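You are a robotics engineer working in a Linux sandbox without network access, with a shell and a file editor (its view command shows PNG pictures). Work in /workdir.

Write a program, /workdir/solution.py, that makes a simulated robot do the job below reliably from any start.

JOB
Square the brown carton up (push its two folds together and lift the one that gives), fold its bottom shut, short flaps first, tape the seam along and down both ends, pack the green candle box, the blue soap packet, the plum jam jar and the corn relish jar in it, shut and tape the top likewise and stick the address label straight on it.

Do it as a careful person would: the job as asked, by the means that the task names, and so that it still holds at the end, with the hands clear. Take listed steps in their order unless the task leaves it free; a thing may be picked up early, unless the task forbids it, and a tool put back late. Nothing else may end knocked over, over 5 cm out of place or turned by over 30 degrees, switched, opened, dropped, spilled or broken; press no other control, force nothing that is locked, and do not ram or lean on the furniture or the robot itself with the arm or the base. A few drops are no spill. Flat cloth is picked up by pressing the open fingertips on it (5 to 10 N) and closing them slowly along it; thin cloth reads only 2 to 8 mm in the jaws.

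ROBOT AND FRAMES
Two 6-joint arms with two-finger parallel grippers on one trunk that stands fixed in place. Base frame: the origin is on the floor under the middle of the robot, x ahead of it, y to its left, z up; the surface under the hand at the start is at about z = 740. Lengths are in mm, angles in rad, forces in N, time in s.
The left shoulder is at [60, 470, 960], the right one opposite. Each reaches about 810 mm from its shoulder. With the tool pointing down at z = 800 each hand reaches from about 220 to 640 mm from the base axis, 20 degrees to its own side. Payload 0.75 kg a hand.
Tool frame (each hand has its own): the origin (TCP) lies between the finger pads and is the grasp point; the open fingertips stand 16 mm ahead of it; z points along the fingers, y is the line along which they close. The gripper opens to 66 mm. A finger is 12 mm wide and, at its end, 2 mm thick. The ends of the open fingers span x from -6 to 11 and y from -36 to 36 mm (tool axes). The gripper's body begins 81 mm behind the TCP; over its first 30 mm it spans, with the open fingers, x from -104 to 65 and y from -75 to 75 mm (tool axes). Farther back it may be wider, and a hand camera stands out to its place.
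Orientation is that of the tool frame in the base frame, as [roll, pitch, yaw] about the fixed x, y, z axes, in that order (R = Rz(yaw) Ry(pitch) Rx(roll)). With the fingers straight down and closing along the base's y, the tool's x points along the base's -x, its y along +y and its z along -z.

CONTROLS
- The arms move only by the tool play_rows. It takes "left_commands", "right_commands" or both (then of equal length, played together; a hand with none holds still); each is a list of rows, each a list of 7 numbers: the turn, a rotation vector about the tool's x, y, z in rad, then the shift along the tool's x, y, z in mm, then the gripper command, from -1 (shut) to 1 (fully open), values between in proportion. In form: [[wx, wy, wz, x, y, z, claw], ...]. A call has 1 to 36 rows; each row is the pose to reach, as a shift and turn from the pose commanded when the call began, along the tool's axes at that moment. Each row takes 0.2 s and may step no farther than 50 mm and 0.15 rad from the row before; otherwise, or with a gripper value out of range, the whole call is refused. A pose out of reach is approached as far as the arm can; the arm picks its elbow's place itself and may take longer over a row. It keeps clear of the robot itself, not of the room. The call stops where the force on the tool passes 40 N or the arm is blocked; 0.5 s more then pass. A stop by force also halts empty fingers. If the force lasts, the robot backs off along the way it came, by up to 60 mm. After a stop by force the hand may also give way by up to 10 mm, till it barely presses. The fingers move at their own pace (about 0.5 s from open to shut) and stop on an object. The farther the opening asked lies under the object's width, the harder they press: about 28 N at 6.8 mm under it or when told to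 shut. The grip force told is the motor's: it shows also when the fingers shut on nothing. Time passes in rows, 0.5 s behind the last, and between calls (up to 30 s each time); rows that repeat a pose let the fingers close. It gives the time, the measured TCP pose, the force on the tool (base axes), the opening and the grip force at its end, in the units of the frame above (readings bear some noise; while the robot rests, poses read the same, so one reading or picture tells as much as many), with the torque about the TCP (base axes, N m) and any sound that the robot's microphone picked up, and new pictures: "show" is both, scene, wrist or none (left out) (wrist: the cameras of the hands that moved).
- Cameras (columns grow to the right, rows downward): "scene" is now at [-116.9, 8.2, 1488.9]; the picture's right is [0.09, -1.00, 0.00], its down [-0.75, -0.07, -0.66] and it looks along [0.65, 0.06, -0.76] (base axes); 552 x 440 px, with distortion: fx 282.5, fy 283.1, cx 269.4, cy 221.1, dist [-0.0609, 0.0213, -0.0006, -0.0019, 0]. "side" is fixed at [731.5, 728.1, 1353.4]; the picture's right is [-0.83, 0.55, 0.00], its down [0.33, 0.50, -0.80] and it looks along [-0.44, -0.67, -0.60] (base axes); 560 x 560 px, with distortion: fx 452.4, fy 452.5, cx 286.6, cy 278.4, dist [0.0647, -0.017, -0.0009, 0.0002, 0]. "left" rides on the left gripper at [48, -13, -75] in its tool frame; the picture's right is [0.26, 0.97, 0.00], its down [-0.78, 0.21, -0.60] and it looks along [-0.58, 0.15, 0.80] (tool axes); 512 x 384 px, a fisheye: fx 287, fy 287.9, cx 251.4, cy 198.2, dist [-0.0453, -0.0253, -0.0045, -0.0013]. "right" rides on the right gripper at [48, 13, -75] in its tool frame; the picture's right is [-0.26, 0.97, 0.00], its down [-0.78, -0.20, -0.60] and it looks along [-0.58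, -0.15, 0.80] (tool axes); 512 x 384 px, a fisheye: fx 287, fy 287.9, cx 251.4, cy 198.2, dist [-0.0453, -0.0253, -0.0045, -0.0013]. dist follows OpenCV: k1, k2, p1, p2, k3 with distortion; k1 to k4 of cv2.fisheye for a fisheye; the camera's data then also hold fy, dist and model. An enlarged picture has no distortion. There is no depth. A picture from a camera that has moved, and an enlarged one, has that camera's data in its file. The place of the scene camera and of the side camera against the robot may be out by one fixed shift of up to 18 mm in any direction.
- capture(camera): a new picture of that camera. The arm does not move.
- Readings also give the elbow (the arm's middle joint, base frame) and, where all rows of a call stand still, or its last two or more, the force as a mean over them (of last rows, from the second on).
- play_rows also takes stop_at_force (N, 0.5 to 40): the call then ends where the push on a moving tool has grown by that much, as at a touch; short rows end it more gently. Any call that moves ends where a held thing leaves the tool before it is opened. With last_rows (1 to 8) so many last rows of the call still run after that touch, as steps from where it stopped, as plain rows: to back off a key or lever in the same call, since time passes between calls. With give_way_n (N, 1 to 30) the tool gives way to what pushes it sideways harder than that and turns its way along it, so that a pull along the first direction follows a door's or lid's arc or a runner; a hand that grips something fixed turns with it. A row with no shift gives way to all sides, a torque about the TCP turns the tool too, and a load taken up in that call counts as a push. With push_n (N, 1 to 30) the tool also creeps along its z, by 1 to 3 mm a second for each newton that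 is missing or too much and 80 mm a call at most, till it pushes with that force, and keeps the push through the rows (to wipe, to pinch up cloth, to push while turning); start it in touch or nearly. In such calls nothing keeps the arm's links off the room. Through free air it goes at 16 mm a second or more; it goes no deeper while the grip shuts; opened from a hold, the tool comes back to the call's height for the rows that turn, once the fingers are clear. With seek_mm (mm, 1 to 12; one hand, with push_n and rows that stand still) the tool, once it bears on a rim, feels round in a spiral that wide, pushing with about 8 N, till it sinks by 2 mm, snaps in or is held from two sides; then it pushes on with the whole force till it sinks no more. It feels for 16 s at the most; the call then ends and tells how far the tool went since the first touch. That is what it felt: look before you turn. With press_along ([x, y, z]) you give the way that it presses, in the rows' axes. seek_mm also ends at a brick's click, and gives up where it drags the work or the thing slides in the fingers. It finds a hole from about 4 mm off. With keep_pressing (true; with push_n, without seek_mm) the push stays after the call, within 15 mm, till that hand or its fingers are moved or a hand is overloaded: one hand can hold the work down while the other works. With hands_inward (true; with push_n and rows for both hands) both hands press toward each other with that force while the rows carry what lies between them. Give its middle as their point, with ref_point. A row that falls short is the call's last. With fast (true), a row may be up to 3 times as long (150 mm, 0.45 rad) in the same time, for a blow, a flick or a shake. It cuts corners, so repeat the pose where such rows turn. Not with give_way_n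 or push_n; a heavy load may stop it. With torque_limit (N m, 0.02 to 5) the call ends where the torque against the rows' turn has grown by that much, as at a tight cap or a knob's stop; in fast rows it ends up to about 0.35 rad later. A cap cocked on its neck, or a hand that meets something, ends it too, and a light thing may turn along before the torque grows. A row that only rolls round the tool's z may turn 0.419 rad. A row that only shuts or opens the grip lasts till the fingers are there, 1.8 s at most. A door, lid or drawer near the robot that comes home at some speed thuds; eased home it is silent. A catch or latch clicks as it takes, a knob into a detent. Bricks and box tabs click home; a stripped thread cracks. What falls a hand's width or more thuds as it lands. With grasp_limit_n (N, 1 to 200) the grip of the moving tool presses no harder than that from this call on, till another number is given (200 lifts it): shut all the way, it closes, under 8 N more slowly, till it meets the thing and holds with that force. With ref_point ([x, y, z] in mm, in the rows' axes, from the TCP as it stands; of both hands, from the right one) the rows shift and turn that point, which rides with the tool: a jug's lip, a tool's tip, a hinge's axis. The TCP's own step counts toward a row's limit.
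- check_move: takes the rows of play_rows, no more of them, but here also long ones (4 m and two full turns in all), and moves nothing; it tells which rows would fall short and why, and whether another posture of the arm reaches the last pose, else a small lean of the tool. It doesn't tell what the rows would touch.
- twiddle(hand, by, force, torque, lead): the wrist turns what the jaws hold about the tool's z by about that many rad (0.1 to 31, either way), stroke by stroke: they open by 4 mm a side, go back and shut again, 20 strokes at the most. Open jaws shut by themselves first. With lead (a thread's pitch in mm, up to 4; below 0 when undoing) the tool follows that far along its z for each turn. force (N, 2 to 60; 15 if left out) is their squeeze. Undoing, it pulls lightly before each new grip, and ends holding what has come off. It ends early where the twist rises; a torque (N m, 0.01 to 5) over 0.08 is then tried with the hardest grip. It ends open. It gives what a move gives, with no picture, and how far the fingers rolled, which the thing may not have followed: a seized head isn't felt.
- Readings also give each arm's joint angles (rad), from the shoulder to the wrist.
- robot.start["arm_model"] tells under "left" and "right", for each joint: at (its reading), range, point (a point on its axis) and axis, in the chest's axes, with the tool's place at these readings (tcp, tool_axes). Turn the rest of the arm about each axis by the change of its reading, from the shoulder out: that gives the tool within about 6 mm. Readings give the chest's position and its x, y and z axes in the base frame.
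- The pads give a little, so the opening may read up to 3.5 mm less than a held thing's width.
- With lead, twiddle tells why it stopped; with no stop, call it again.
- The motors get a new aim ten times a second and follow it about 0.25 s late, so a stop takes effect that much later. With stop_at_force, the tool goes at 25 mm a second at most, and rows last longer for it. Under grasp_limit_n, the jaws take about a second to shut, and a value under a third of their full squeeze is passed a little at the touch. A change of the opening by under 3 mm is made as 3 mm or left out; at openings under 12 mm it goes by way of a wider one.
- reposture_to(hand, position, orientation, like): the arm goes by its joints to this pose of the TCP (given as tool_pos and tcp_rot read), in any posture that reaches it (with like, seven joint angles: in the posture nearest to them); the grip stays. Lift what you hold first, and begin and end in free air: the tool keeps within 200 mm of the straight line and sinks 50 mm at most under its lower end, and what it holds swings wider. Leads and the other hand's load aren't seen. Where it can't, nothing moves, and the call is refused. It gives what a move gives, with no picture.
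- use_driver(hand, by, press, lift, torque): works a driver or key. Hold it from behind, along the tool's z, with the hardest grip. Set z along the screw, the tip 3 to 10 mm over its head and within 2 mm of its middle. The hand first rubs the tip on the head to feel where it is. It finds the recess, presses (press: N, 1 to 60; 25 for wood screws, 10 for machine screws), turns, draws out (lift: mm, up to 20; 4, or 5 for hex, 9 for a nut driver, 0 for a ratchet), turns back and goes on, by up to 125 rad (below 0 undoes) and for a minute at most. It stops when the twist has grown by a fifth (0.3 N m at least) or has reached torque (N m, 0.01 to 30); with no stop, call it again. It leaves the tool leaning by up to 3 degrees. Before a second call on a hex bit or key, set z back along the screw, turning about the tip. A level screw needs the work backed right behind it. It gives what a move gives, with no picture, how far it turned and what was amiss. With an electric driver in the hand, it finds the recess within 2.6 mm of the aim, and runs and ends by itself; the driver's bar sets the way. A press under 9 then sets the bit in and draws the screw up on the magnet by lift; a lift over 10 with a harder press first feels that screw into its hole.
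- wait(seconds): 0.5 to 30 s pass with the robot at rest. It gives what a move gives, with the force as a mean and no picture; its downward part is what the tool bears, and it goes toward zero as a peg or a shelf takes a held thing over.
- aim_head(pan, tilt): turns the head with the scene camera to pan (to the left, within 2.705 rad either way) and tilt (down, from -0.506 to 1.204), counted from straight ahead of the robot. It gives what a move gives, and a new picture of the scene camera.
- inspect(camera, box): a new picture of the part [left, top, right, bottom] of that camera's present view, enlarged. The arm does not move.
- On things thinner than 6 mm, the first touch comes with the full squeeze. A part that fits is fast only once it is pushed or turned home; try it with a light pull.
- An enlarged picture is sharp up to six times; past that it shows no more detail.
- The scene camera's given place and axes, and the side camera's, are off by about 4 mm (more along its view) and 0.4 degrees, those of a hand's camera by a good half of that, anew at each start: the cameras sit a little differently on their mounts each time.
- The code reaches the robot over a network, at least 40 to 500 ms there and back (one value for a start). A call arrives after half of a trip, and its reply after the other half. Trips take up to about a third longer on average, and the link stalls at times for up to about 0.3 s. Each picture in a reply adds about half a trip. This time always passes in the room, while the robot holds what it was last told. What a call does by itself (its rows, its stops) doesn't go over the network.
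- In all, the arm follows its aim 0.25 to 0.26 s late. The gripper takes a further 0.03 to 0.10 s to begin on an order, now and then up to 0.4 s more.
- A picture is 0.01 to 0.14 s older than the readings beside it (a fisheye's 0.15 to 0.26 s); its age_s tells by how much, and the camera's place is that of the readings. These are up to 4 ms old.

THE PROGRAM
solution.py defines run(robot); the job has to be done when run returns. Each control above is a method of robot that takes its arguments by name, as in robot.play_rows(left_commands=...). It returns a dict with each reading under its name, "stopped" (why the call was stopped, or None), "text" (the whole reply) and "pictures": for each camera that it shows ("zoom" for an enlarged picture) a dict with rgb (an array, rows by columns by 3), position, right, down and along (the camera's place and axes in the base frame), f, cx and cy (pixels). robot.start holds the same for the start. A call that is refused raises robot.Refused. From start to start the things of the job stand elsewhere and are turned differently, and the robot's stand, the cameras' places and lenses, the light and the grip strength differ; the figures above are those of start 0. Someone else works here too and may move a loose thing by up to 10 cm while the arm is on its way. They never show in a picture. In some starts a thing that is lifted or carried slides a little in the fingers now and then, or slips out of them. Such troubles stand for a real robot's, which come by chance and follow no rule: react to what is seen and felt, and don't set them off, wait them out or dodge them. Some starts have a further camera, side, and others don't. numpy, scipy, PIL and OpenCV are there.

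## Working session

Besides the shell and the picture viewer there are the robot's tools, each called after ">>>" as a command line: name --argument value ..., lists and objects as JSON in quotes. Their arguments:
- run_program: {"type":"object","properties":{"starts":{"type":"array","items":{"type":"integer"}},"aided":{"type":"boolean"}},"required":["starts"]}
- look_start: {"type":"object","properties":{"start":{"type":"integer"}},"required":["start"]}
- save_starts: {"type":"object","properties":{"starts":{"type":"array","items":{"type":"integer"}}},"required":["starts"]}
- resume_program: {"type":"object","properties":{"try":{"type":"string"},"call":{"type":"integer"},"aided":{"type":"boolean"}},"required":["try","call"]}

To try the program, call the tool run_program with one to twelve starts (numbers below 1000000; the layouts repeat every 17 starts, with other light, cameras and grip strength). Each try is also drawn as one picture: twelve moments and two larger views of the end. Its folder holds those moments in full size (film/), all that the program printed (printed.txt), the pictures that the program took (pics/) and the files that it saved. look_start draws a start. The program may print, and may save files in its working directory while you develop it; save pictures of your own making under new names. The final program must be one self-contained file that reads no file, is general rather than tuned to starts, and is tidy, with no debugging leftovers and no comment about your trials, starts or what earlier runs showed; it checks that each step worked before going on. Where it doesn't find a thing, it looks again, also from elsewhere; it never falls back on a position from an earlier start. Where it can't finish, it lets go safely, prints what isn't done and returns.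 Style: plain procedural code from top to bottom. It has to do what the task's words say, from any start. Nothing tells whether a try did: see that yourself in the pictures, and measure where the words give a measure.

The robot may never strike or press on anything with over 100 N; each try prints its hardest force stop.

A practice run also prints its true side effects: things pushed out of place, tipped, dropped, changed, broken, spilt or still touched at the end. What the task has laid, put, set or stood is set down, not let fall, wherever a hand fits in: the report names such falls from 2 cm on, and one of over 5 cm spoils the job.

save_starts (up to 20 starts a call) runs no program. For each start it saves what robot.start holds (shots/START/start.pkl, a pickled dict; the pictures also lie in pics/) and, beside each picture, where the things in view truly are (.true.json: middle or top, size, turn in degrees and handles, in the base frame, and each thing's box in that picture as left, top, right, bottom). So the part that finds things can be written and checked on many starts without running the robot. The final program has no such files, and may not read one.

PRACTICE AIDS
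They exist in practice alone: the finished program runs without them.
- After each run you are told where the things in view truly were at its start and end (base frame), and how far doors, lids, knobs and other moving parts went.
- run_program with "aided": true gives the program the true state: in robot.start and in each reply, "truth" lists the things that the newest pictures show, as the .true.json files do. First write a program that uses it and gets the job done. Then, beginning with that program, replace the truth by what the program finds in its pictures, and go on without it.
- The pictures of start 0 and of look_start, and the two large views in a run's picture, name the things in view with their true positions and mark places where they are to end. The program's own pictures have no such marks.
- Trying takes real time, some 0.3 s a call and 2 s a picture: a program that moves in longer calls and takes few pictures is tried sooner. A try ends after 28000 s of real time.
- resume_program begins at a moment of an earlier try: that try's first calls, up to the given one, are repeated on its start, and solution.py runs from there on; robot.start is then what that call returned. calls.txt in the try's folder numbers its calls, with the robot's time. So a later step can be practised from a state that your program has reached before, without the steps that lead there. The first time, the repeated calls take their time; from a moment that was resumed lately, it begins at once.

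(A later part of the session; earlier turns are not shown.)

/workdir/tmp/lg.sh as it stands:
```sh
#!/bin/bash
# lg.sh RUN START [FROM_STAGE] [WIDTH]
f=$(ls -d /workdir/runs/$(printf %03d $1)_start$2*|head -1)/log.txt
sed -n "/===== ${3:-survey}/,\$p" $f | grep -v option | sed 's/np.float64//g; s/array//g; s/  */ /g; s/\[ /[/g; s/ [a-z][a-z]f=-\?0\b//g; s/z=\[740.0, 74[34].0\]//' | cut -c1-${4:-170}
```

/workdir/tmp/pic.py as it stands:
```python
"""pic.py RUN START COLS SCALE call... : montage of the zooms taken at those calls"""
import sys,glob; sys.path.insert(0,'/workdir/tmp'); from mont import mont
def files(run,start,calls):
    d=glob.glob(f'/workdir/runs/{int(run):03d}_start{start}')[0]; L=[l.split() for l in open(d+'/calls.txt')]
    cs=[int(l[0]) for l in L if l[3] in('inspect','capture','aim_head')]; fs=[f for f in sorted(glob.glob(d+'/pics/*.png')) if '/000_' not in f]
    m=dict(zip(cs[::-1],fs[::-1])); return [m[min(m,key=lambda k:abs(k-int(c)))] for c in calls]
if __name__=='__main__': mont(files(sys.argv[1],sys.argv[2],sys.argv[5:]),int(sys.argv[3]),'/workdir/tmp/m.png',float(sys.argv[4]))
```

```bash
cd /workdir && cat work2.py
```

```text
# ------------------------------------------------------------------- taping
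# Gun axes: x runs from the handle to the nose, y toward the roll, z up while it lies.

SEAM = np.linspace(-108, 108, 16)
ROLLER = np.array([141, -50.5, 0])
GRIP = np.array([-55, -17, -4.0])
HELD = (turn(Y, 14) @ np.diag([1.0, -1, -1])).T  # the gun's axes in those of the tool
RAISINGS = [(toward, draw) for toward in (-119, -102) for draw in (0.7, 0.3)]
GUN_BALLS = np.array([(141, -50, -14, 14), (141, -50, 14, 14), (110, -35, 0, 30), (32, 8, 0, 58),
                      (-35, -15, -5, 26), (-90, -17, 0, 16), (-140, -17, 0, 16)], float)
GUN_HULL = np.array([centre + radius * heading(yaw) + z * Z for yaw in range(0, 360, 15)
                     for centre, radius, zs in ((ROLLER, 12, (-28, 26)), ([32, 8, 0], 54, (-24, 24))) for z in zs]
                    + [(-35, -35, -29), (-35, 10, -29)])


def gun_axes(yaw, dip, roll):
    return turn(Z, yaw) @ turn(Y, dip) @ turn(X, roll)


def gun_key(roller, G):
    """The key that brings the held gun's roller to a point and its axes to G."""
    offset, held = WORLD['hold']
    R = G @ held.T
    return roller - R @ offset, R, 0


def taping_key(a, b, c, dip, twist=0, swing=0):
    """The gun leans against the way the wrist gives; it also gives in the jaws like a spring, which twist winds up."""
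    u = WORLD['box']['u']
    position, R, opening = gun_key(at(a, b, c), turn(u, 2) @ gun_axes(yaw_of(-u) + swing, dip, 90))
    return position, R @ turn(Z, twist), opening


def raising_keys(toward, draw):
    """The gun is too heavy to lift lying flat, so it is turned upright with its nose on the table.

    Where it lies far out or points outward, the hand is canted to reach it.
    """
    centre, yaw = WORLD['things']['red tape gun']
    lying = gun_axes(yaw, 0, 0)
    reach = np.linalg.norm((centre + lying @ GRIP - shoulder('left'))[:2])
    cant = np.clip(max((reach - 525) / 3.6, (yaw + 76) / 3), 0, 22)
    keys = []
    for dip, roll, share, height in ((0, cant, 0, -cant / 3), (10, 1.5 * cant, 0, 0), (25, 10 + 1.3 * cant, 0, 0),
                                     (42, 28 + cant, 0.15, 0), (60, 42 + cant / 2, 0.4, 0), (74, 60, 0.7, 35),
                                     (80, 90, 1, 90)):
        G = gun_axes(yaw + share * (toward - yaw), dip, roll)
        nose = centre + lying @ (ROLLER + draw * (1 - cosd(dip)) * (GRIP - ROLLER))
        nose[2] = TABLE + height - ((GUN_HULL - ROLLER) @ G.T)[:, 2].min()
        keys.append(gun_key(nose, G))
    return keys + [shifted(keys[-1], 30 * Z), gun_key(nose + 110 * Z, gun_axes(-130, 82, 90))]


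def grip(name, options, width, skip=('arm',)):
    """Shut the left jaws on a thing by the best of the lists of keys, whose second key is the grip."""
    for _ in range(4):
        keys = approach({'left': options}, lambda: look_from_hand(name), (*skip, name))['left']
        try:
            move('left', keys[1], step=15)
            if lag('left', -Z) < 8:
                jaws('left', 0)
            if aim('left')[2] == 0 and abs(gap('left') - width) < 7:
                WORLD['held'] = name, keys
                return keys
        except Trouble as trouble:
            print(trouble)
        move('left', shifted(aim('left'), 0, OPEN), shifted(aim('left'), 0, OPEN), keys[0])
        park('left')
        look_at_goods()
    raise Trouble(f'the {name} cannot be gripped')


def take_gun():
    WORLD['hold'] = HELD @ (ROLLER - GRIP), HELD

    def options():
        taping = [taping_key(0, 150, 60, 85), taping_key(-160, 0, 0, 92), taping_key(150, 0, -35, 0)]
        return [[shifted(up[0], 60 * Z, 54), shifted(up[0], 0, 54), *up, *taping]
                for up in (raising_keys(*way) for way in RAISINGS)]

    keys = grip('red tape gun', options, 22, ('carton', 'arm'))
    ARM['left']['load'] = np.c_[(GUN_BALLS[:, :3] - GRIP) @ HELD.T, GUN_BALLS[:, 3]]
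    del WORLD['blocks']['red tape gun']
    WORLD.setdefault('gun home', WORLD['things']['red tape gun'])
    move('left', *keys[3:9], step=15, bend=4.5)
    move('left', *keys[9:11], step=25, bend=4.5)
    note('gun up')


def pried():
    """The angle by which the gun's handle has levered the jaws open."""
    return np.interp(gap('left'), [22, 23, 24.6, 26.9, 30.1], [0, 5, 11, 18, 26])


def look_at_held_gun():
    """See how the gun hangs in the hand, where it can slip and swing; say how well it matches."""
    (position, R), (offset, held) = pose('left'), WORLD['hold']
    parts = [*LOOKS['red tape gun'][0][:2], slab((32, -50, -24), (125, -40, 24))]
    if gap('left') < 12:
        raise Trouble('the tape gun is not in the hand')

    def model(x):
        return [position + (x[:3] + (part - GRIP) @ (spin(x[3:]) @ HELD).T) @ R.T for part in parts]

    def fit_from(guess):
        return fit(picture, signs, model, [*guess[:5], pried()], [5, 4, 6, 3, 8, 3], (40, 30, 20, 12, 8, 5, 4, 4))

    picture = zoom(position + R @ (offset - held @ ROLLER), 210)
    signs = evidence(picture, LOOKS['red tape gun'][2](picture))
    last = np.r_[offset - held @ (ROLLER - GRIP), np.degrees(rotvec(held @ HELD.T))]
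    x, _, match = fit_from(last - np.clip(last / 2, -5, 5))
    slipped = max((fit_from([slide, 0, out, 0, swing]) for slide in (0, 25, 50) for out in (0, 25)
                   for swing in (-40, -20, 0, 20)), key=lambda found: found[2] - np.linalg.norm(found[0][:3]) / 300)
    if match < 0.36 or slipped[2] > match + 0.17:
        x, _, match = slipped
    held = spin(x[3:]) @ HELD
    saw_held(x, match, held)
    if match > 0.36:
        WORLD['hold'] = x[:3] + held @ (ROLLER - GRIP), held
    return match


def roll(*places, step=8):
    keys = [taping_key(*place) for place in places]
    check('left', keys)
    LINK['heard'] = ''
    move('left', *keys, step=step, bend=4.5)
    log('   roller', where(pose('left')[0] + pose('left')[1] @ WORLD['hold'][0]).round(), 'lag', [round(lag('left', d)) for d in (*box_axes(), Z)], 'F', [round(push('left', d)) for d in (*box_axes(), Z)], round(gap('left'),1), LINK['heard'][-40:])
    return LINK['heard']


def aim_gun(*place):
    """Bring the roller to a place in free air, and put right how the gun is seen to hang there."""
    for _ in range(3):
        move('left', taping_key(*place), step=15, bend=4.5)
        settle('left')
        before = WORLD['hold']
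        if look_at_held_gun() < 0.15:
            raise Trouble('the tape gun hangs askew')
        if np.linalg.norm(WORLD['hold'][0] - before[0]) < 4 and angle_between(WORLD['hold'][1], before[1]) < 3:
            return


def on_seam(a, c):
    return a, 8, c, np.interp(a, [-112, -80, 119], [84, 82, 78])


def press_roller(a, force):
    """Step the roller down onto the seam until it bears with that force; return the height that it is aimed at."""
    look_at_carton()
    aim_gun(*on_seam(a, 26))
    least = lag('left', -Z)
    for c in range(22, -46, -4):
        roll(on_seam(a, c))
        least = min(least, lag('left', -Z))
        if lag('left', -Z) - least > force * give('left', Z) or (DRY and c < -8):
            return c
    raise Trouble('the roller felt nothing')


def tab_end():
    """The top's tape ends above where the bottom's comes up."""
    return -55 if WORLD['box']['state'] == 'standing' else -39


def bring_gun():
    """Take the gun to the near end; where it slides in the jaws on the way, it is laid down and taken anew."""
    way = [(40, 170, 50, 85), (-120, 120, 50, 90), (-155, 20, 30, 90)]
    for allowed in (19, 22, 25, np.inf):
        take_gun()
        roll(*way, step=25)
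        aim_gun(*on_near_wall(-156, -10))
        offset, held = WORLD['hold']
        if np.linalg.norm((offset - held @ (ROLLER - GRIP))[::2]) < allowed:
            return
        roll(*way[::-1], step=25)
        put_gun_back()


def on_near_wall(a, c, twist=0):
    return a, 5, c, 87, twist, 3


def tape_near_end():
    """Start the tape low on the near wall; the right hand keeps the carton from sliding.

    The hand twists the gun, which pries the jaws open, until the tape is heard to rip off the roll, and a little more.
    """
    bear('right', 21)
    for more in (6, 12):
        roll(on_near_wall(-152, tab_end()), on_near_wall(-143, tab_end()))
        for twist in range(4, 25, 4):
            if 'rip' in roll(on_near_wall(-127, tab_end(), twist), step=4) or DRY and twist > 20:
                break
        twist += more
        heard = roll(on_near_wall(-127, tab_end(), twist), on_near_wall(-127, -12, twist), step=4)
        if 'rip' in heard or more > 6 or DRY:
            break
        roll(on_near_wall(-150, -20))
        aim_gun(*on_near_wall(-156, -10))
    roll(on_near_wall(-127, -5, twist), on_near_wall(-128, 7), (-116, 5, 24, 86), step=4)


def tape_along():
    """The roller and the first stretch of tape hold the flaps, so the right hand can make way."""
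    c = press_roller(-112, 8.5)
    roll(on_seam(-92, c))
    ease('right')
    u, n = box_axes()
    move('right', *[shifted(aim('right'), way) for way in (30 * Z + 10 * u, 45 * Z + 45 * u, 60 * Z + 45 * u - 150 * n)])
    for a in np.linspace(-50, 116, 5):
        if 'rip' not in roll(on_seam(a, c)) and not DRY:
            roll(on_seam(a, 26))
            c = press_roller(a - 60, 10)
            roll(on_seam(a, c))


def tape_far_end():
    """Dab the tape over the far edge, roll it down and tip the blade against it; the right hand backs the carton.

    Where the jaws are pried open, the gun's nose runs down the wall by itself.
    """
    def stop_keys(R):
        return [tips_at(at(a, 0, c), R, OPEN) for a, c in ((-165, 20), (-140, -22), (-122, -22))]

    look_at_carton()
    keys = approach({'right': lambda: [stop_keys(slanting(0, lean, flip)) for lean in (50, 40, 30) for flip in (-1, 1)]},
                    look_at_carton)['right']
    roll((119, 0, 30, 70), step=12)
    for force in (7.5, 9, 10.5):
        roll((155, 0, 35, 35), (150, 0, 24, 0), step=12)
        look_at_carton()
        u = WORLD['box']['u']
        move('right', *stop_keys(keys[0][1])[1:], step=10)
        look_at_held_gun()
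        roll((152, 0, 22, 0))
        aim_gun(152, 0, 6, 0)
        free, level = lag('left', -u), pried()
        for c in range(-2, -31, -7):
            roll((152, 0, c, 0), (152, 0, c, 0), (118, 0, c, 0), step=5)
            pressed = lag('left', -u) - free
            deep = 118 - np.clip(1.3 * (force * give('left', u) - pressed), 0, 14) * (pressed > 5)
            roll((deep, 0, c, 0), step=4)
            sunk = 3.4 * (pried() - level)
            if sunk > 30 or c + lag('left', -Z) < -7 and lag('left', -u) - free > 5 + (118 - deep) / 5 or (DRY and c < -5):
                break
        heard = roll((deep, 0, tab_end() + sunk / 2 - np.clip(lag('left', -Z), 2, 8), 0), step=4)
        if 'rip' in heard and lag('left', -Z) < 9.5 or sunk > 30 or force > 10 or DRY:
            break
        roll((deep + 25, 0, tab_end(), 30), (165, 0, tab_end(), 50), (160, 0, 30, 50))
    roll((deep + 16, 0, tab_end() + 4, 30), (deep + 16, 0, tab_end() + 4, 62, -8), step=5)
    roll((170, 0, tab_end(), 60), (165, 30, 50, 70), step=15)
    withdraw('right', 60)


def lowering_keys():
    """With its nose on the table, the gun swings back in the jaws to how it was taken."""
    offset, held = WORLD['hold']
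    WORLD['hold'] = offset + (HELD - held) @ (ROLLER - GRIP), HELD
    options = [[aim('left'), *raising_keys(*way)[::-1]] for way in RAISINGS]
    return options[choose('left', options, ('carton', 'arm', 'leaflet'), held=True)[0]]


def put_gun_back():
    """A gun that lay at the end of the arm's reach is laid down a little nearer."""
    centre, yaw = WORLD['gun home']
    out = (centre - shoulder('left')) * [1, 1, 0]
    centre = centre - unit(out) * np.clip(np.linalg.norm(out) - 550, 5, 22)
    WORLD['things']['red tape gun'] = centre, yaw
    move('left', lowering_keys()[1], step=25, bend=4.5)
    settle('left')
    look_at_held_gun()
    keys = lowering_keys()
    move('left', *keys[1:3], step=25, bend=4.5)
    move('left', *keys[3:], step=12, bend=4.5)
    set_thing('red tape gun', [*centre[:2], yaw])
    let_go(54)
    nudge('left', 80 * Z)


def is_bare(picture, places):
    """Tape is redder than the card to either side of it, and less yellow where it glares; places are (a, c)."""
    def excess(colour):
        on, beside = (np.median(sample(picture[colour], project(picture, np.array(
            [[at(a, b, c) for b in across] for a, c in places]))), 1) for across in (range(-14, 15, 4), (-60, -45, 45, 60)))
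        return on - beside

    signs = excess('red') - np.minimum(excess('yellow'), 0) / 3
    log('   tape', (100 * signs).round())
    return signs < 0.035


def bare_places():
    """The head looks at the seam and the near end, the left hand at the far end."""
    u, n = box_axes()
    tab = np.array([(LONG / 2 + CARD, c) for c in (-10, -21, -32)])
    far_end = view_from_hand('left', at(LONG / 2, 0, -20), -u - 0.7 * n - 0.8 * Z, 220)
    park('right')
    return np.r_[is_bare(look_at_carton(), [*tab * [-1, 1], *[(a, 1) for a in SEAM]]),
                 is_bare(far_end, tab)]


def bottom_is_up():
    """Either way up the carton has the same outline, so the tape has to tell."""
    top = RIM['standing'] + 1 - RIM[WORLD['box']['state']]
    return is_bare(look_at_carton(), [(a, top) for a in SEAM]).mean() < 0.35


def tape_seam():
    bring_gun()
    tape_near_end()
    tape_along()
    WORLD['taped'] = WORLD['box']['state']
    tape_far_end()
    put_gun_back()
```

```bash
cd /workdir && bash tmp/lg.sh 112 119 seal2 200 | head -90; bash tmp/lg.sh 112 120 survey 200 | head -30
```

```text
[471 995.5] ===== seal2
[471 995.5] ===== shut_top()
[474 1005.2] look [362. 32.] yaw 44 wall 94 m 0.84 err [-5. -1. 0. 1.] btf=-42 ftf=-45
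[479 1017.3] short flaps l: e=[5.9 -0.8 4.7] F=[3. -0. 6.] gap=0/16N r: e=[3.4 4. 7.8] F=[3. 3. 6.] gap=66/0N
[480 1017.3] true [367. 33.] yaw 44 wall 92 ftf=-45 ltf=104 rtf=101
[484 1031.5] look [360. 30.] yaw 43 wall 94 m 0.87 err [-5. -1. -1. 1.] btf=-42 ftf=-45 ltf=88 rtf=103
[490 1047.0] back flap l: e=[3.3 -1.6 2.2] F=[0. -1. 4.] gap=0/16N r: e=[4.5 -0.9 9.9] F=[1. -1. 7.] gap=0/16N
[491 1047.0] true [366. 33.] yaw 45 wall 92 btf=89 ftf=-45 ltf=90 rtf=103
[494 1055.1] look [359. 32.] yaw 44 wall 93 m 0.83 err [-6. -1. -1. 1.] btf=90 ftf=-45 ltf=90 rtf=90
[498 1068.2] folded l: e=[0.8 -1.5 8.5] F=[-0. 0. 9.] gap=0/15N r: e=[4.3 -0.5 8.7] F=[2. 0. 6.] gap=0/16N
[499 1068.2] true [366. 33.] yaw 45 wall 92 btf=90 ftf=90 ltf=90 rtf=90
[502 1074.7] holding l: e=[0.5 -1.6 8. ] F=[0. -1. 10.] gap=0/16N r: e=[5. -1.2 14.3] F=[7. 4. 7.] gap=66/0N
[504 1077.0] look [364. 32.] yaw 45 wall 93 m 0.90 err [-5. -2. -1. 1.] btf=88 ftf=90 ltf=90 rtf=90
[504 1077.0] marks [9558. 9321. 8011.]
[504 1077.0] ===== bring_gun() #
[504 1077.0] ===== take_gun() #
[507 1087.3] saw tape [590. 420. -78.] m 0.59 err [5. -5. 0.]
[516 1109.0] gun up l: e=[2.1 -0.3 -11.4] F=[0. -0. -8.] gap=22/21N r: e=[4.8 -1.2 14.3] F=[5. 2. 9.] gap=66/0N
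[517 1115.7] roller [-149. 23. 21.] lag [0, -1, 10] F [-3, -6, 3] 21.8 
[522 1120.7] held [7. -3. -3. -2. -4. 1.] m 0.75 roller [-156. -5. -16.] err c [-3. 0. -13.] h [-3. -1. -13.]
[524 1122.8] held [9. -3. -3. -2. -3. 1.] m 0.78 roller [-157. 8. -11.] err c [-3. 0. -12.] h [-2. -1. -13.]
[524 1122.8] ===== tape_near_end() #
[528 1129.5] roller [-142. 6. -39.] lag [0, -2, 0] F [4, 4, 6] 21.8 
[529 1131.3] roller [-124. 7. -35.] lag [5, -4, -3] F [7, 4, 8] 22.6 
[530 1132.4] roller [-111. 7. -32.] lag [5, -4, -4] F [5, 4, 7] 23.4 
[531 1133.6] roller [-98. 8. -29.] lag [4, -4, -4] F [7, 4, 7] 24.5 
[532 1134.8] roller [-86. 8. -26.] lag [4, -4, -4] F [7, 5, 8] 25.6 
[533 1134.8] !! ['heard: rip']
[533 1136.0] roller [-74. 9. -21.] lag [5, -4, -4] F [5, 3, 7] 26.9 heard: rip
[534 1136.0] !! ['heard: rip']
[534 1138.9] roller [-59. 12. 11.] lag [7, -3, -1] F [4, 1, 8] 29.1 heard: rip
[535 1138.9] !! ['heard: rip']
[535 1142.6] roller [-114. 6. 22.] lag [-1, -1, 2] F [4, 5, 7] 21.8 heard: rip
[535 1142.6] ===== tape_along() #
[536 1142.6] look [364. 31.] yaw 46 wall 93 m 0.89 err [-5. -2. -0. 1.] btf=90 ftf=90 ltf=90 rtf=90
[538 1144.8] held [12. -5. -7. -1. -9. 0.] m 0.78 roller [-115. -8. 22.] err c [-5. 4. -7.] h [-5. 3. -7.]
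[541 1148.3] held [13. -5. -6. -1. -8. 0.] m 0.69 roller [-112. 9. 26.] err c [-5. 4. -7.] h [-4. 2. -7.]
[542 1150.4] roller [-111. 8. 20.] lag [1, 1, 2] F [0, 0, 2] 21.8 
[543 1151.6] roller [-112. 10. 15.] lag [1, 0, 3] F [0, 1, 2] 21.8 
[544 1152.9] roller [-112. 9. 11.] lag [1, 1, 3] F [1, 1, 2] 21.8 
[545 1154.0] roller [-112. 9. 8.] lag [1, 0, 2] F [1, 0, 1] 21.8 
[546 1155.2] roller [-112. 8. 7.] lag [1, 0, -1] F [0, 0, 0] 21.8 
[547 1156.4] roller [-112. 6. 7.] lag [1, -1, -5] F [0, 0, -2] 21.8 
[548 1157.5] roller [-112. 5. 7.] lag [1, -1, -9] F [0, 1, -5] 21.8 
[549 1158.7] roller [-113. 3. 7.] lag [1, -1, -13] F [2, 2, -7] 21.8 
[550 1159.8] roller [-113. 2. 7.] lag [2, -1, -17] F [1, 2, -8] 21.8 
[551 1159.8] !! ['heard: rip']
[551 1161.6] roller [-96. 5. 7.] lag [3, -2, -17] F [3, 5, 0] 21.8 heard: rip
[553 1165.0] !! ['heard: rip']
[553 1167.3] roller [-53. 6. 7.] lag [2, -3, -17] F [2, 5, 0] 21.8 heard: rip
[554 1167.3] !! ['heard: rip']
[554 1169.5] roller [-12. 5. 7.] lag [2, -3, -17] F [2, 4, 0] 21.8 heard: rip
[555 1169.5] !! ['heard: rip']
[555 1171.8] roller [32. 4. 7.] lag [0, -2, -17] F [1, 5, 1] 21.8 heard: rip
[556 1171.8] !! ['heard: rip']
[556 1174.0] roller [72. 4. 7.] lag [2, -1, -17] F [0, 5, 0] 21.8 heard: rip
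[557 1174.0] !! ['heard: rip']
[557 1176.2] roller [112. 0. 7.] lag [2, 1, -17] F [2, -5, -6] 21.8 heard: rip
[557 1176.2] ===== tape_far_end() #
[558 1176.2] look [363. 31.] yaw 45 wall 94 m 0.87 err [-5. -1. -1. 1.] btf=90 ftf=90 ltf=90 rtf=90
[560 1184.0] look [363. 32.] yaw 45 wall 94 m 0.87 err [-6. -1. -1. 1.] btf=90 ftf=90 ltf=90 rtf=90
[565 1191.8] roller [121. 2. 33.] lag [0, -2, -4] F [0, 0, 9] 21.8 
[566 1198.0] roller [150. -3. 22.] lag [0, 3, -2] F [4, -4, 1] 21.8 
[567 1198.0] look [363. 32.] yaw 45 wall 93 m 0.85 err [-6. -1. -1. 1.] btf=90 ftf=90 ltf=90
[569 1201.2] held [8. -1. -2. 2. -9. 1.] m 0.54 roller [157. -11. 14.] err c [1. -2. -3.] h [1. -0. -3.]
[570 1203.3] roller [155. -2. 22.] lag [-2, 1, -4] F [-2, 4, 8] 21.8 
[575 1208.3] held [5. 3. 0. 1. -9. 2.] m 0.66 roller [156. -2. 1.] err c [5. -4. -7.] h [5. -2. -6.]
[580 1214.3] held [2. 4. 2. 1. -9. 2.] m 0.67 roller [156. -1. 3.] err c [7. -4. -9.] h [7. -3. -7.]
[581 1218.3] roller [121. -1. 3.] lag [-3, 1, -5] F [-3, 5, 7] 21.8 
[582 1219.6] roller [120. -1. 3.] lag [-2, 1, -5] F [-4, 6, 8] 21.8 
[583 1223.6] roller [122. -2. 2.] lag [-4, 1, -8] F [-3, 4, 6] 21.8 
[584 1224.7] roller [121. -2. 2.] lag [-4, 1, -8] F [-3, 4, 7] 21.8 
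[585 1224.7] !! ['heard: rip, rip']
[585 1228.7] roller [134. -4. -14.] lag [-15, -2, -6] F [-7, 4, 8] 24.9 heard: rip, rip
[586 1228.7] !! ['heard: snap, rip']
[586 1230.2] roller [130. -4. -15.] lag [-16, -3, -6] F [-8, 3, 9] 25.7 heard: snap, rip
[587 1231.6] roller [129. -4. -21.] lag [-15, -3, -6] F [-5, -3, 0] 25.9 
[589 1241.8] roller [109. 0. -25.] lag [-4, -1, -1] F [-2, 5, 6] 25.9 
[590 1241.8] !! ['heard: snap']
[590 1245.2] roller [168. 32. 53.] lag [-3, -3, -3] F [-2, 4, 6] 23.8 heard: snap
[591 1246.8] ===== put_gun_back() #
[594 1250.8] held [7. -1. -3. 2. -11. -0.] m 0.66 roller [399. 68. 107.] err c [-2. 2. -1.] h [3. 1. -2.]
[596 1253.8] !! ['heard: thud', 'stopped in row 7 (left hand): the held thing left the tool; the commanded pose is now the measured one']
[596 1256.7] TROUBLE stopped in row 7 (left hand): the held thing left the tool; the commanded pose is now the measured one seal:2386 tape_seam:1914 g:2531 put_gun_back:1874 move:282 play:275
[604 1278.7] marks [5876. 5697. 3659.]
[605 1278.7] look [363. 32.] yaw 45 wall 93 m 0.89 err [2. 6. -0. 7.] 
[606 1278.7] saw tape [591. 416. -121.] m 0.28
[607 1278.7] saw tape [591. 415. -121.] m 0.32
[613 1295.5] look [363. 32.] yaw 45 wall 93 m 0.87 err [2. 6. -0. 7.] 
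[613 1295.5] tape [16. 15. 14. 14. 13. 12. 11. 12. 11. 10. 10. 10. 9. 11. 11. 10. 10. 10. 10.]
[0 0.0] ===== survey
[4 10.6] look [408. 12.] yaw 90 wall 2 m 0.76 err [-7. -8. 0. 0.] 
[5 10.6] look [408. 8.] yaw 90 wall 2 m 0.74 err [-7. -13. 0. 0.] 
[6 10.6] saw tape [545. 393. -81.] m 0.74 err [-5. -13. 1.]
[6 10.6] saw candle [323. 478. -98.] m 0.46 err [-10. -6. 1.]
[6 10.6] saw soap [400. 290. -1.] m 0.64 err [-10. -8. 3.]
[6 10.6] saw jam [325. 367. -0.] m 0.59 err [-10. -8. 0.]
[6 10.6] saw relish [313. 287. -0.] m 0.68 err [-11. -8. 0.]
[7 10.6] saw address [491. -316. -90.] m 0.71 err [-4. -16. -0.]
[8 10.6] saw leaflet [772. 7. 0.] m 0.45
[8 10.6] ===== calibrate
[45 110.3] look [408. 12.] yaw 90 wall 2 m 0.75 err [-7. -8. 0. 0.] 
[45 110.3] TROUBLE the carton was moved calibrate:1000
[52 119.7] marks [11384.]
[53 119.7] look [408. 8.] yaw 90 wall 2 m 0.76 err [-7. -12. 0. 0.] 
[54 119.7] saw tape [545. 393. -81.] m 0.71 err [-5. -13. 1.]
[54 119.7] saw candle [323. 478. -98.] m 0.45 err [-10. -6. 1.]
[54 119.7] saw soap [400. 289. -0.] m 0.60 err [-10. -9. 4.]
[54 119.7] saw jam [325. 367. -0.] m 0.59 err [-10. -8. 0.]
[54 119.7] saw relish [313. 287. -0.] m 0.68 err [-11. -8. 0.]
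[91 216.9] look [408. 12.] yaw 90 wall 2 m 0.75 err [-7. -8. 0. 0.] 
[91 216.9] TROUBLE the carton was moved calibrate:1000
[98 226.5] marks [11332.]
[99 226.5] look [409. 10.] yaw 91 wall 2 m 0.79 err [-6. -10. 1. 0.] 
[100 226.5] saw tape [545. 394. -82.] m 0.73 err [-5. -12. 0.]
[100 226.5] saw candle [323. 478. -98.] m 0.45 err [-10. -6. 1.]
[100 226.5] saw soap [400. 290. -1.] m 0.61 err [-10. -8. 3.]
[100 226.5] saw jam [326. 367. 0.] m 0.59 err [-9. -8. 0.]
[100 226.5] saw relish [313. 286. -0.] m 0.67 err [-11. -9. 0.]
[137 324.2] look [408. 12.] yaw 90 wall 2 m 0.75 err [-7. -8. 0. 0.] 
```

```bash
cd /workdir && bash tmp/lg.sh 112 119 seal2 200 | sed -n 90,130p; python3 tmp/pic.py 112 119 3 1.0 594 605 606; cp tmp/m.png tmp/m1.png; python3 tmp/pic.py 112 120 3 1.0 4 5 45; sed -n 1,253p sight.py | sed -n '/^def fit/,/^def thing_parts/p' | head -150
```

```text
[613 1295.5] tape [16. 15. 14. 14. 13. 12. 11. 12. 11. 10. 10. 10. 9. 11. 11. 10. 10. 10. 10.]
[613 1295.5] tape [19. 18. 17.]
[614 1295.5] saw tape [614. 383. -196.] m 0.32
[614 1295.5] ===== lay_label
[617 1303.9] saw address [413. -360. -75.] m 0.89 err [-6. 0. -1.]
[622 1311.6] at l: e=[-2.8 -1. 3.1] F=[4. 0. 3.] gap=66/0N r: e=[-0.8 0.4 -1.1] F=[1. -0. 1.] gap=36/0N
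[623 1311.6] label [-235. -318. -28.] -119 0 [814.0, 816.0]
[624 1314.1] shut l: e=[-2.9 -1. 3.2] F=[3. 1. 3.] gap=66/0N r: e=[-0.9 0.6 -0.3] F=[-2. -0. 8.] gap=1/21N
[627 1325.4] over l: e=[-2.9 -1. 3.2] F=[4. 1. 2.] gap=66/0N r: e=[0.9 -0.5 -0.7] F=[-2. -2. 1.] gap=0/21N
[628 1325.4] label [3. -43. 58.] -89 20 [884.0, 919.0]
[629 1325.4] label in hand [-1.6 0.2 1.1 18.9 -3.6] 0.94
[630 1325.4] look [363. 31.] yaw 45 wall 93 m 0.76 err [-4. -1. -0. 1.] btf=90 ftf=90 ltf=90 rtf=90
[631 1332.3] up 10 l: e=[-2.9 -1. 3.2] F=[4. 2. 3.] gap=66/0N r: e=[4. 1.1 10.1] F=[-3. -2. 12.] gap=0/21N
[632 1332.3] label [9. -44. 11.] -91 12 [845.0, 864.0]
[634 1339.4] look [364. 31.] yaw 45 wall 93 m 0.84 err [-3. -1. 0. 1.] btf=90 ftf=90 ltf=90 rtf=90
[638 1345.7] held l: e=[4.9 -1.3 10.7] F=[-0. -2. 14.] gap=27/1N r: e=[4.5 0.5 9.8] F=[-2. -3. 13.] gap=0/21N
[639 1345.7] label [6. -44. 12.] -88 20 [845.0, 866.0]
[641 1350.4] gone l: e=[4.2 -1.6 7.8] F=[-0. -1. 14.] gap=27/1N r: e=[-0.8 0.2 -0.8] F=[4. 2. -3.] gap=16/0N
[642 1350.4] label [7. -45. 7.] -87 8 [845.0, 855.0]
[644 1358.6] ===== press_label
[646 1359.9] look [364. 32.] yaw 45 wall 94 m 0.81 err [-4. -0. -0. 1.] btf=90 ftf=90 ltf=90 rtf=90
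[666 1397.6] end l: e=[0.1 -0.3 -1. ] F=[5. 1. 1.] gap=27/0N r: e=[2.8 -3.4 -7.7] F=[3. -1. 2.] gap=16/0N
[667 1397.6] label [7. -46. 2.] -87 0 [845.0, 845.0]
[668 1397.6] look [363. 32.] yaw 45 wall 93 m 0.83 err [2. 6. -0. 7.] 
[668 1397.6] label on top [4. -43.8] 3.5 0.89
[668 1397.6] ===== end
[668 1397.6] END
[669 1397.6] true [362. 26.] yaw 45 wall 87 
[670 1397.6] true [362. 26.] yaw 45 wall 87 
def fit(picture, signs, model, guess, spread, reaches=(24, 16, 10, 6, 4, 4)):
    """Fit model(x) to the evidence, with x about guess give or take spread.

    Returns x, its inverse covariance and the share of the outline in view that lies on an edge.
    """
    guess, spread = np.array(guess, float), np.array(spread, float)
    x, certainty, match = guess, np.eye(len(guess)), 0
    for reach in reaches:
        weights, normals = outline(picture, model(x))
        if len(weights) < 8:
            return guess, np.diag(spread**-2), 0
        pixels, *moved = (project(picture, weights @ np.vstack(model(x + d)))
                          for d in (0, *np.diag(spread / 100)))
        slopes = 100 * np.sum((moved - pixels) * normals, -1).T
        miss, clear = find_edges(signs, pixels, normals, reach)
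        step = np.zeros(len(x))
        for width in (reach / 2, reach / 3, reach / 5, reach / 5):
            trust = clear / (1 + ((miss - slopes @ step) / width)**2)**2 / 6
            certainty = slopes.T * trust @ slopes + np.eye(len(x))
            step = np.linalg.solve(certainty, slopes.T * trust @ miss + (guess - x) / spread)
        x = x + step * spread
        in_view = abs(sample(signs, pixels[:, None] + normals[:, None] * [[-3], [3]])).min(1) > 0
        match = np.sum(in_view * clear * (abs(miss - slopes @ step) < 2.5)) / (in_view.sum() + 8)
    return x, certainty / np.outer(spread, spread), match


def silhouette(picture, parts, scale=1.0):
    image = np.zeros([int(n * scale) for n in picture['red'].shape], np.float32)
    for part in parts:
        pixels = np.round(((project(picture, part) + 0.5) * scale - 0.5) * 8).astype(np.int32)
        cv2.fillConvexPoly(image, cv2.convexHull(pixels), 1, shift=3)
    return image


def locate(picture, signs, model, guesses, spread, reach):
    """Slide each guess over the table by up to reach, then fit the best ones; x begins with the place.

    Returns x, the share of the outline that matches, and marks that grow with the area that does.
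    """
    small = cv2.resize(signs, [n // 4 for n in signs.shape[::-1]], interpolation=cv2.INTER_AREA)

    def slide(x, reach):
        parts = model(x)
        centre = np.vstack(parts).mean(0)
        pad = int(min(80, reach * picture['f'] / np.linalg.norm(centre - picture['position']) / 4))
        shape = silhouette(picture, parts, 0.25)
        scores = cv2.matchTemplate(np.pad(small, pad), 1.6 * shape - 0.6 * cv2.dilate(shape, np.ones((5, 5))),
                                   cv2.TM_CCORR)
        _, score, _, best = cv2.minMaxLoc(scores)
        shift = on_plane(picture, project(picture, centre) + 4 * (np.array(best) - pad), centre[2]) - centre
        return score, np.r_[x[:2] + shift[:2], x[2:]]

    slid = sorted((slide(np.array(x, float), reach) for x in guesses), key=lambda s: -s[0])
    fits = [fit(picture, signs, model, slide(x, reach / 4)[1], spread, (16, 10, 6, 4, 4)) for _, x in slid[:3]]
    return max(((x, match, slide(x, 0)[0] * (3 + match)) for x, _, match in fits), key=lambda f: f[2])


# ------------------------------------------------------ what things look like

CUBE = np.array([(i, j, k) for i in (0, 1) for j in (0, 1) for k in (0, 1)], float)


def carton_parts(state, x):
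    """x: middle, yaw, the walls' angle, then the folds of the upper and of the lower flaps.

    The flaps are counted front, far, back, near.
    """
    u, wall = heading(x[3]), x[4]
    if state == 'lying':
        frame, height = np.c_[u, -Z, np.cross(Z, u)], CARD + SHORT / 2 * sind(wall)
    else:
        frame, height = np.c_[u, np.cross(Z, u), Z], RIM[state] - TABLE - HIGH / 2
    corners = [LONG / 2 * i * X + SHORT / 2 * j * heading(wall) for i, j in ((-1, 1), (1, 1), (1, -1), (-1, -1))]
    parts = []
    for i, corner in enumerate(corners):
        side = corners[(i + 1) % 4] - corner
        along = unit(side)
        out, crease = np.array([-along[1], along[0], 0]), HIGH / 2 + 1 - 4 * (i % 2)
        parts.append(corner - crease * Z + CUBE @ [side, CARD * out, 2 * crease * Z])
        for up, fold in ((Z, x[5 + i]), (-Z, x[9 + i])):
            flap, face = up * cosd(fold) - out * sind(fold), out * cosd(fold) + up * sind(fold)
            parts.append(corner + CARD * along + crease * up + CARD / 2 * (out - face)
                         + CUBE @ [side - 2 * CARD * along, CARD * face, FLAP * flap])
    return list(np.array(parts) @ frame.T + x[:3] + height * Z)


def slab(low, high):
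    return low + CUBE * np.subtract(high, low)


def drum(x, y, radius, low, high):
    return np.array([(x + radius * cosd(a), y + radius * sind(a), z) for a in range(0, 360, 15) for z in (low, high)])


def like_card(p):
    """Card is redder than the table, in sun and shade; by how much depends on the camera."""
    hue = p['red'] - p['yellow'] / 3
    plain = hue[(abs(p['yellow'] - 0.33) < 0.17) & (abs(p['red'] - 0.22) < 0.19) & (p['light'] > 0.33)]
    table, card = 0.045, 0.165
    for _ in range(4):
        table, card = (np.median(np.append(plain[abs(plain - c) < 0.05], c)) for c in (table, card))
    step = max(card - table, 0.08)
    return (ramp(hue, table + 0.2 * step, table + 0.8 * step) * (p['red'] > table + 0.09)
            * (hue < card + 0.13) * (p['yellow'] < 0.6) * (p['light'] > 0.3))


def like_flat_card(p):
    """Lit evenly, card can be told from the table's wooden rim, which is yellower."""
    likeness, yellow = like_card(p), cv2.blur(p['yellow'], (3, 3))
    usual = np.median(np.append(yellow[likeness > 0.9], 0.35))
    return likeness * ramp(yellow, usual + 0.08, usual + 0.04)


def like_red(p):
    return ramp(p['red'] - p['yellow'] / 2, 0.3, 0.55)


def like_tape(p):
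    """Tape is orange, or pink where it glares."""
    orange = np.minimum(ramp(p['yellow'], 0.45, 0.7), ramp(p['red'], 0.25, 0.42))
    return np.maximum(orange, ramp(cv2.blur(p['red'] - p['yellow'] / 3, (3, 3)), 0.15, 0.19) * (p['light'] > 0.5))


def like_paper(p):
    white = np.minimum(ramp(p['yellow'], 0.2, 0.11), ramp(p['light'], 0.35, 0.65))
    return cv2.morphologyEx(white, cv2.MORPH_CLOSE, np.ones((7, 7)))


def like_leaflet(p):
    palest = np.percentile(p['yellow'][p['light'] > np.median(p['light'])], 10)
    pale = ramp(cv2.blur(p['yellow'], (3, 3)), palest + 0.07, palest + 0.02) * (p['light'] > 0.45)
    return cv2.morphologyEx(pale, cv2.MORPH_CLOSE, np.ones((5, 5)))


# For each thing: its parts about its middle, the middle's height, and how like it a pixel is.
LOOKS = {
    'red tape gun': ([slab((-153, -28, -17), (-30, -6, 13)), drum(32, 8, 54, -24, 24), drum(141, -50.5, 12, -24, 16)],
                     29, lambda p: np.maximum(like_red(p), like_tape(p))),
    'leaflet': ([slab((-164, -210, -1), (164, 210, 1)) @ turn(Y, -54).T], 133, like_leaflet),
    'address label': ([slab((-38, -57, 0), (38, 57, 0.3))], 75, like_paper),
    'green candle box': ([slab((-50, -20, -20), (50, 20, 20))], 20,
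                         lambda p: np.minimum(ramp(p['red'], 0.05, -0.2), ramp(p['yellow'], -0.2, -0.05))),
    'blue soap packet': ([slab((-35, -22.5, -15), (35, 22.5, 15))], 15,
                         lambda p: np.minimum(ramp(p['red'], 0.05, -0.2), ramp(p['yellow'], 0.05, -0.15))),
    'plum jam jar': ([drum(0, 0, 25, 23, 33.5), drum(0, 0, 24.5, -29, 20)], 33.5,
                     lambda p: ramp(p['red'] - p['yellow'] / 2, 0.14, 0.36)),
    'corn relish jar': ([drum(0, 0, 25, 23, 33.5), drum(0, 0, 24.5, -29, 20)], 33.5,
                        lambda p: np.minimum(ramp(p['yellow'] - p['red'], 0.14, 0.3), ramp(abs(p['red'] - 0.18), 0.28, 0.18))),
}
```

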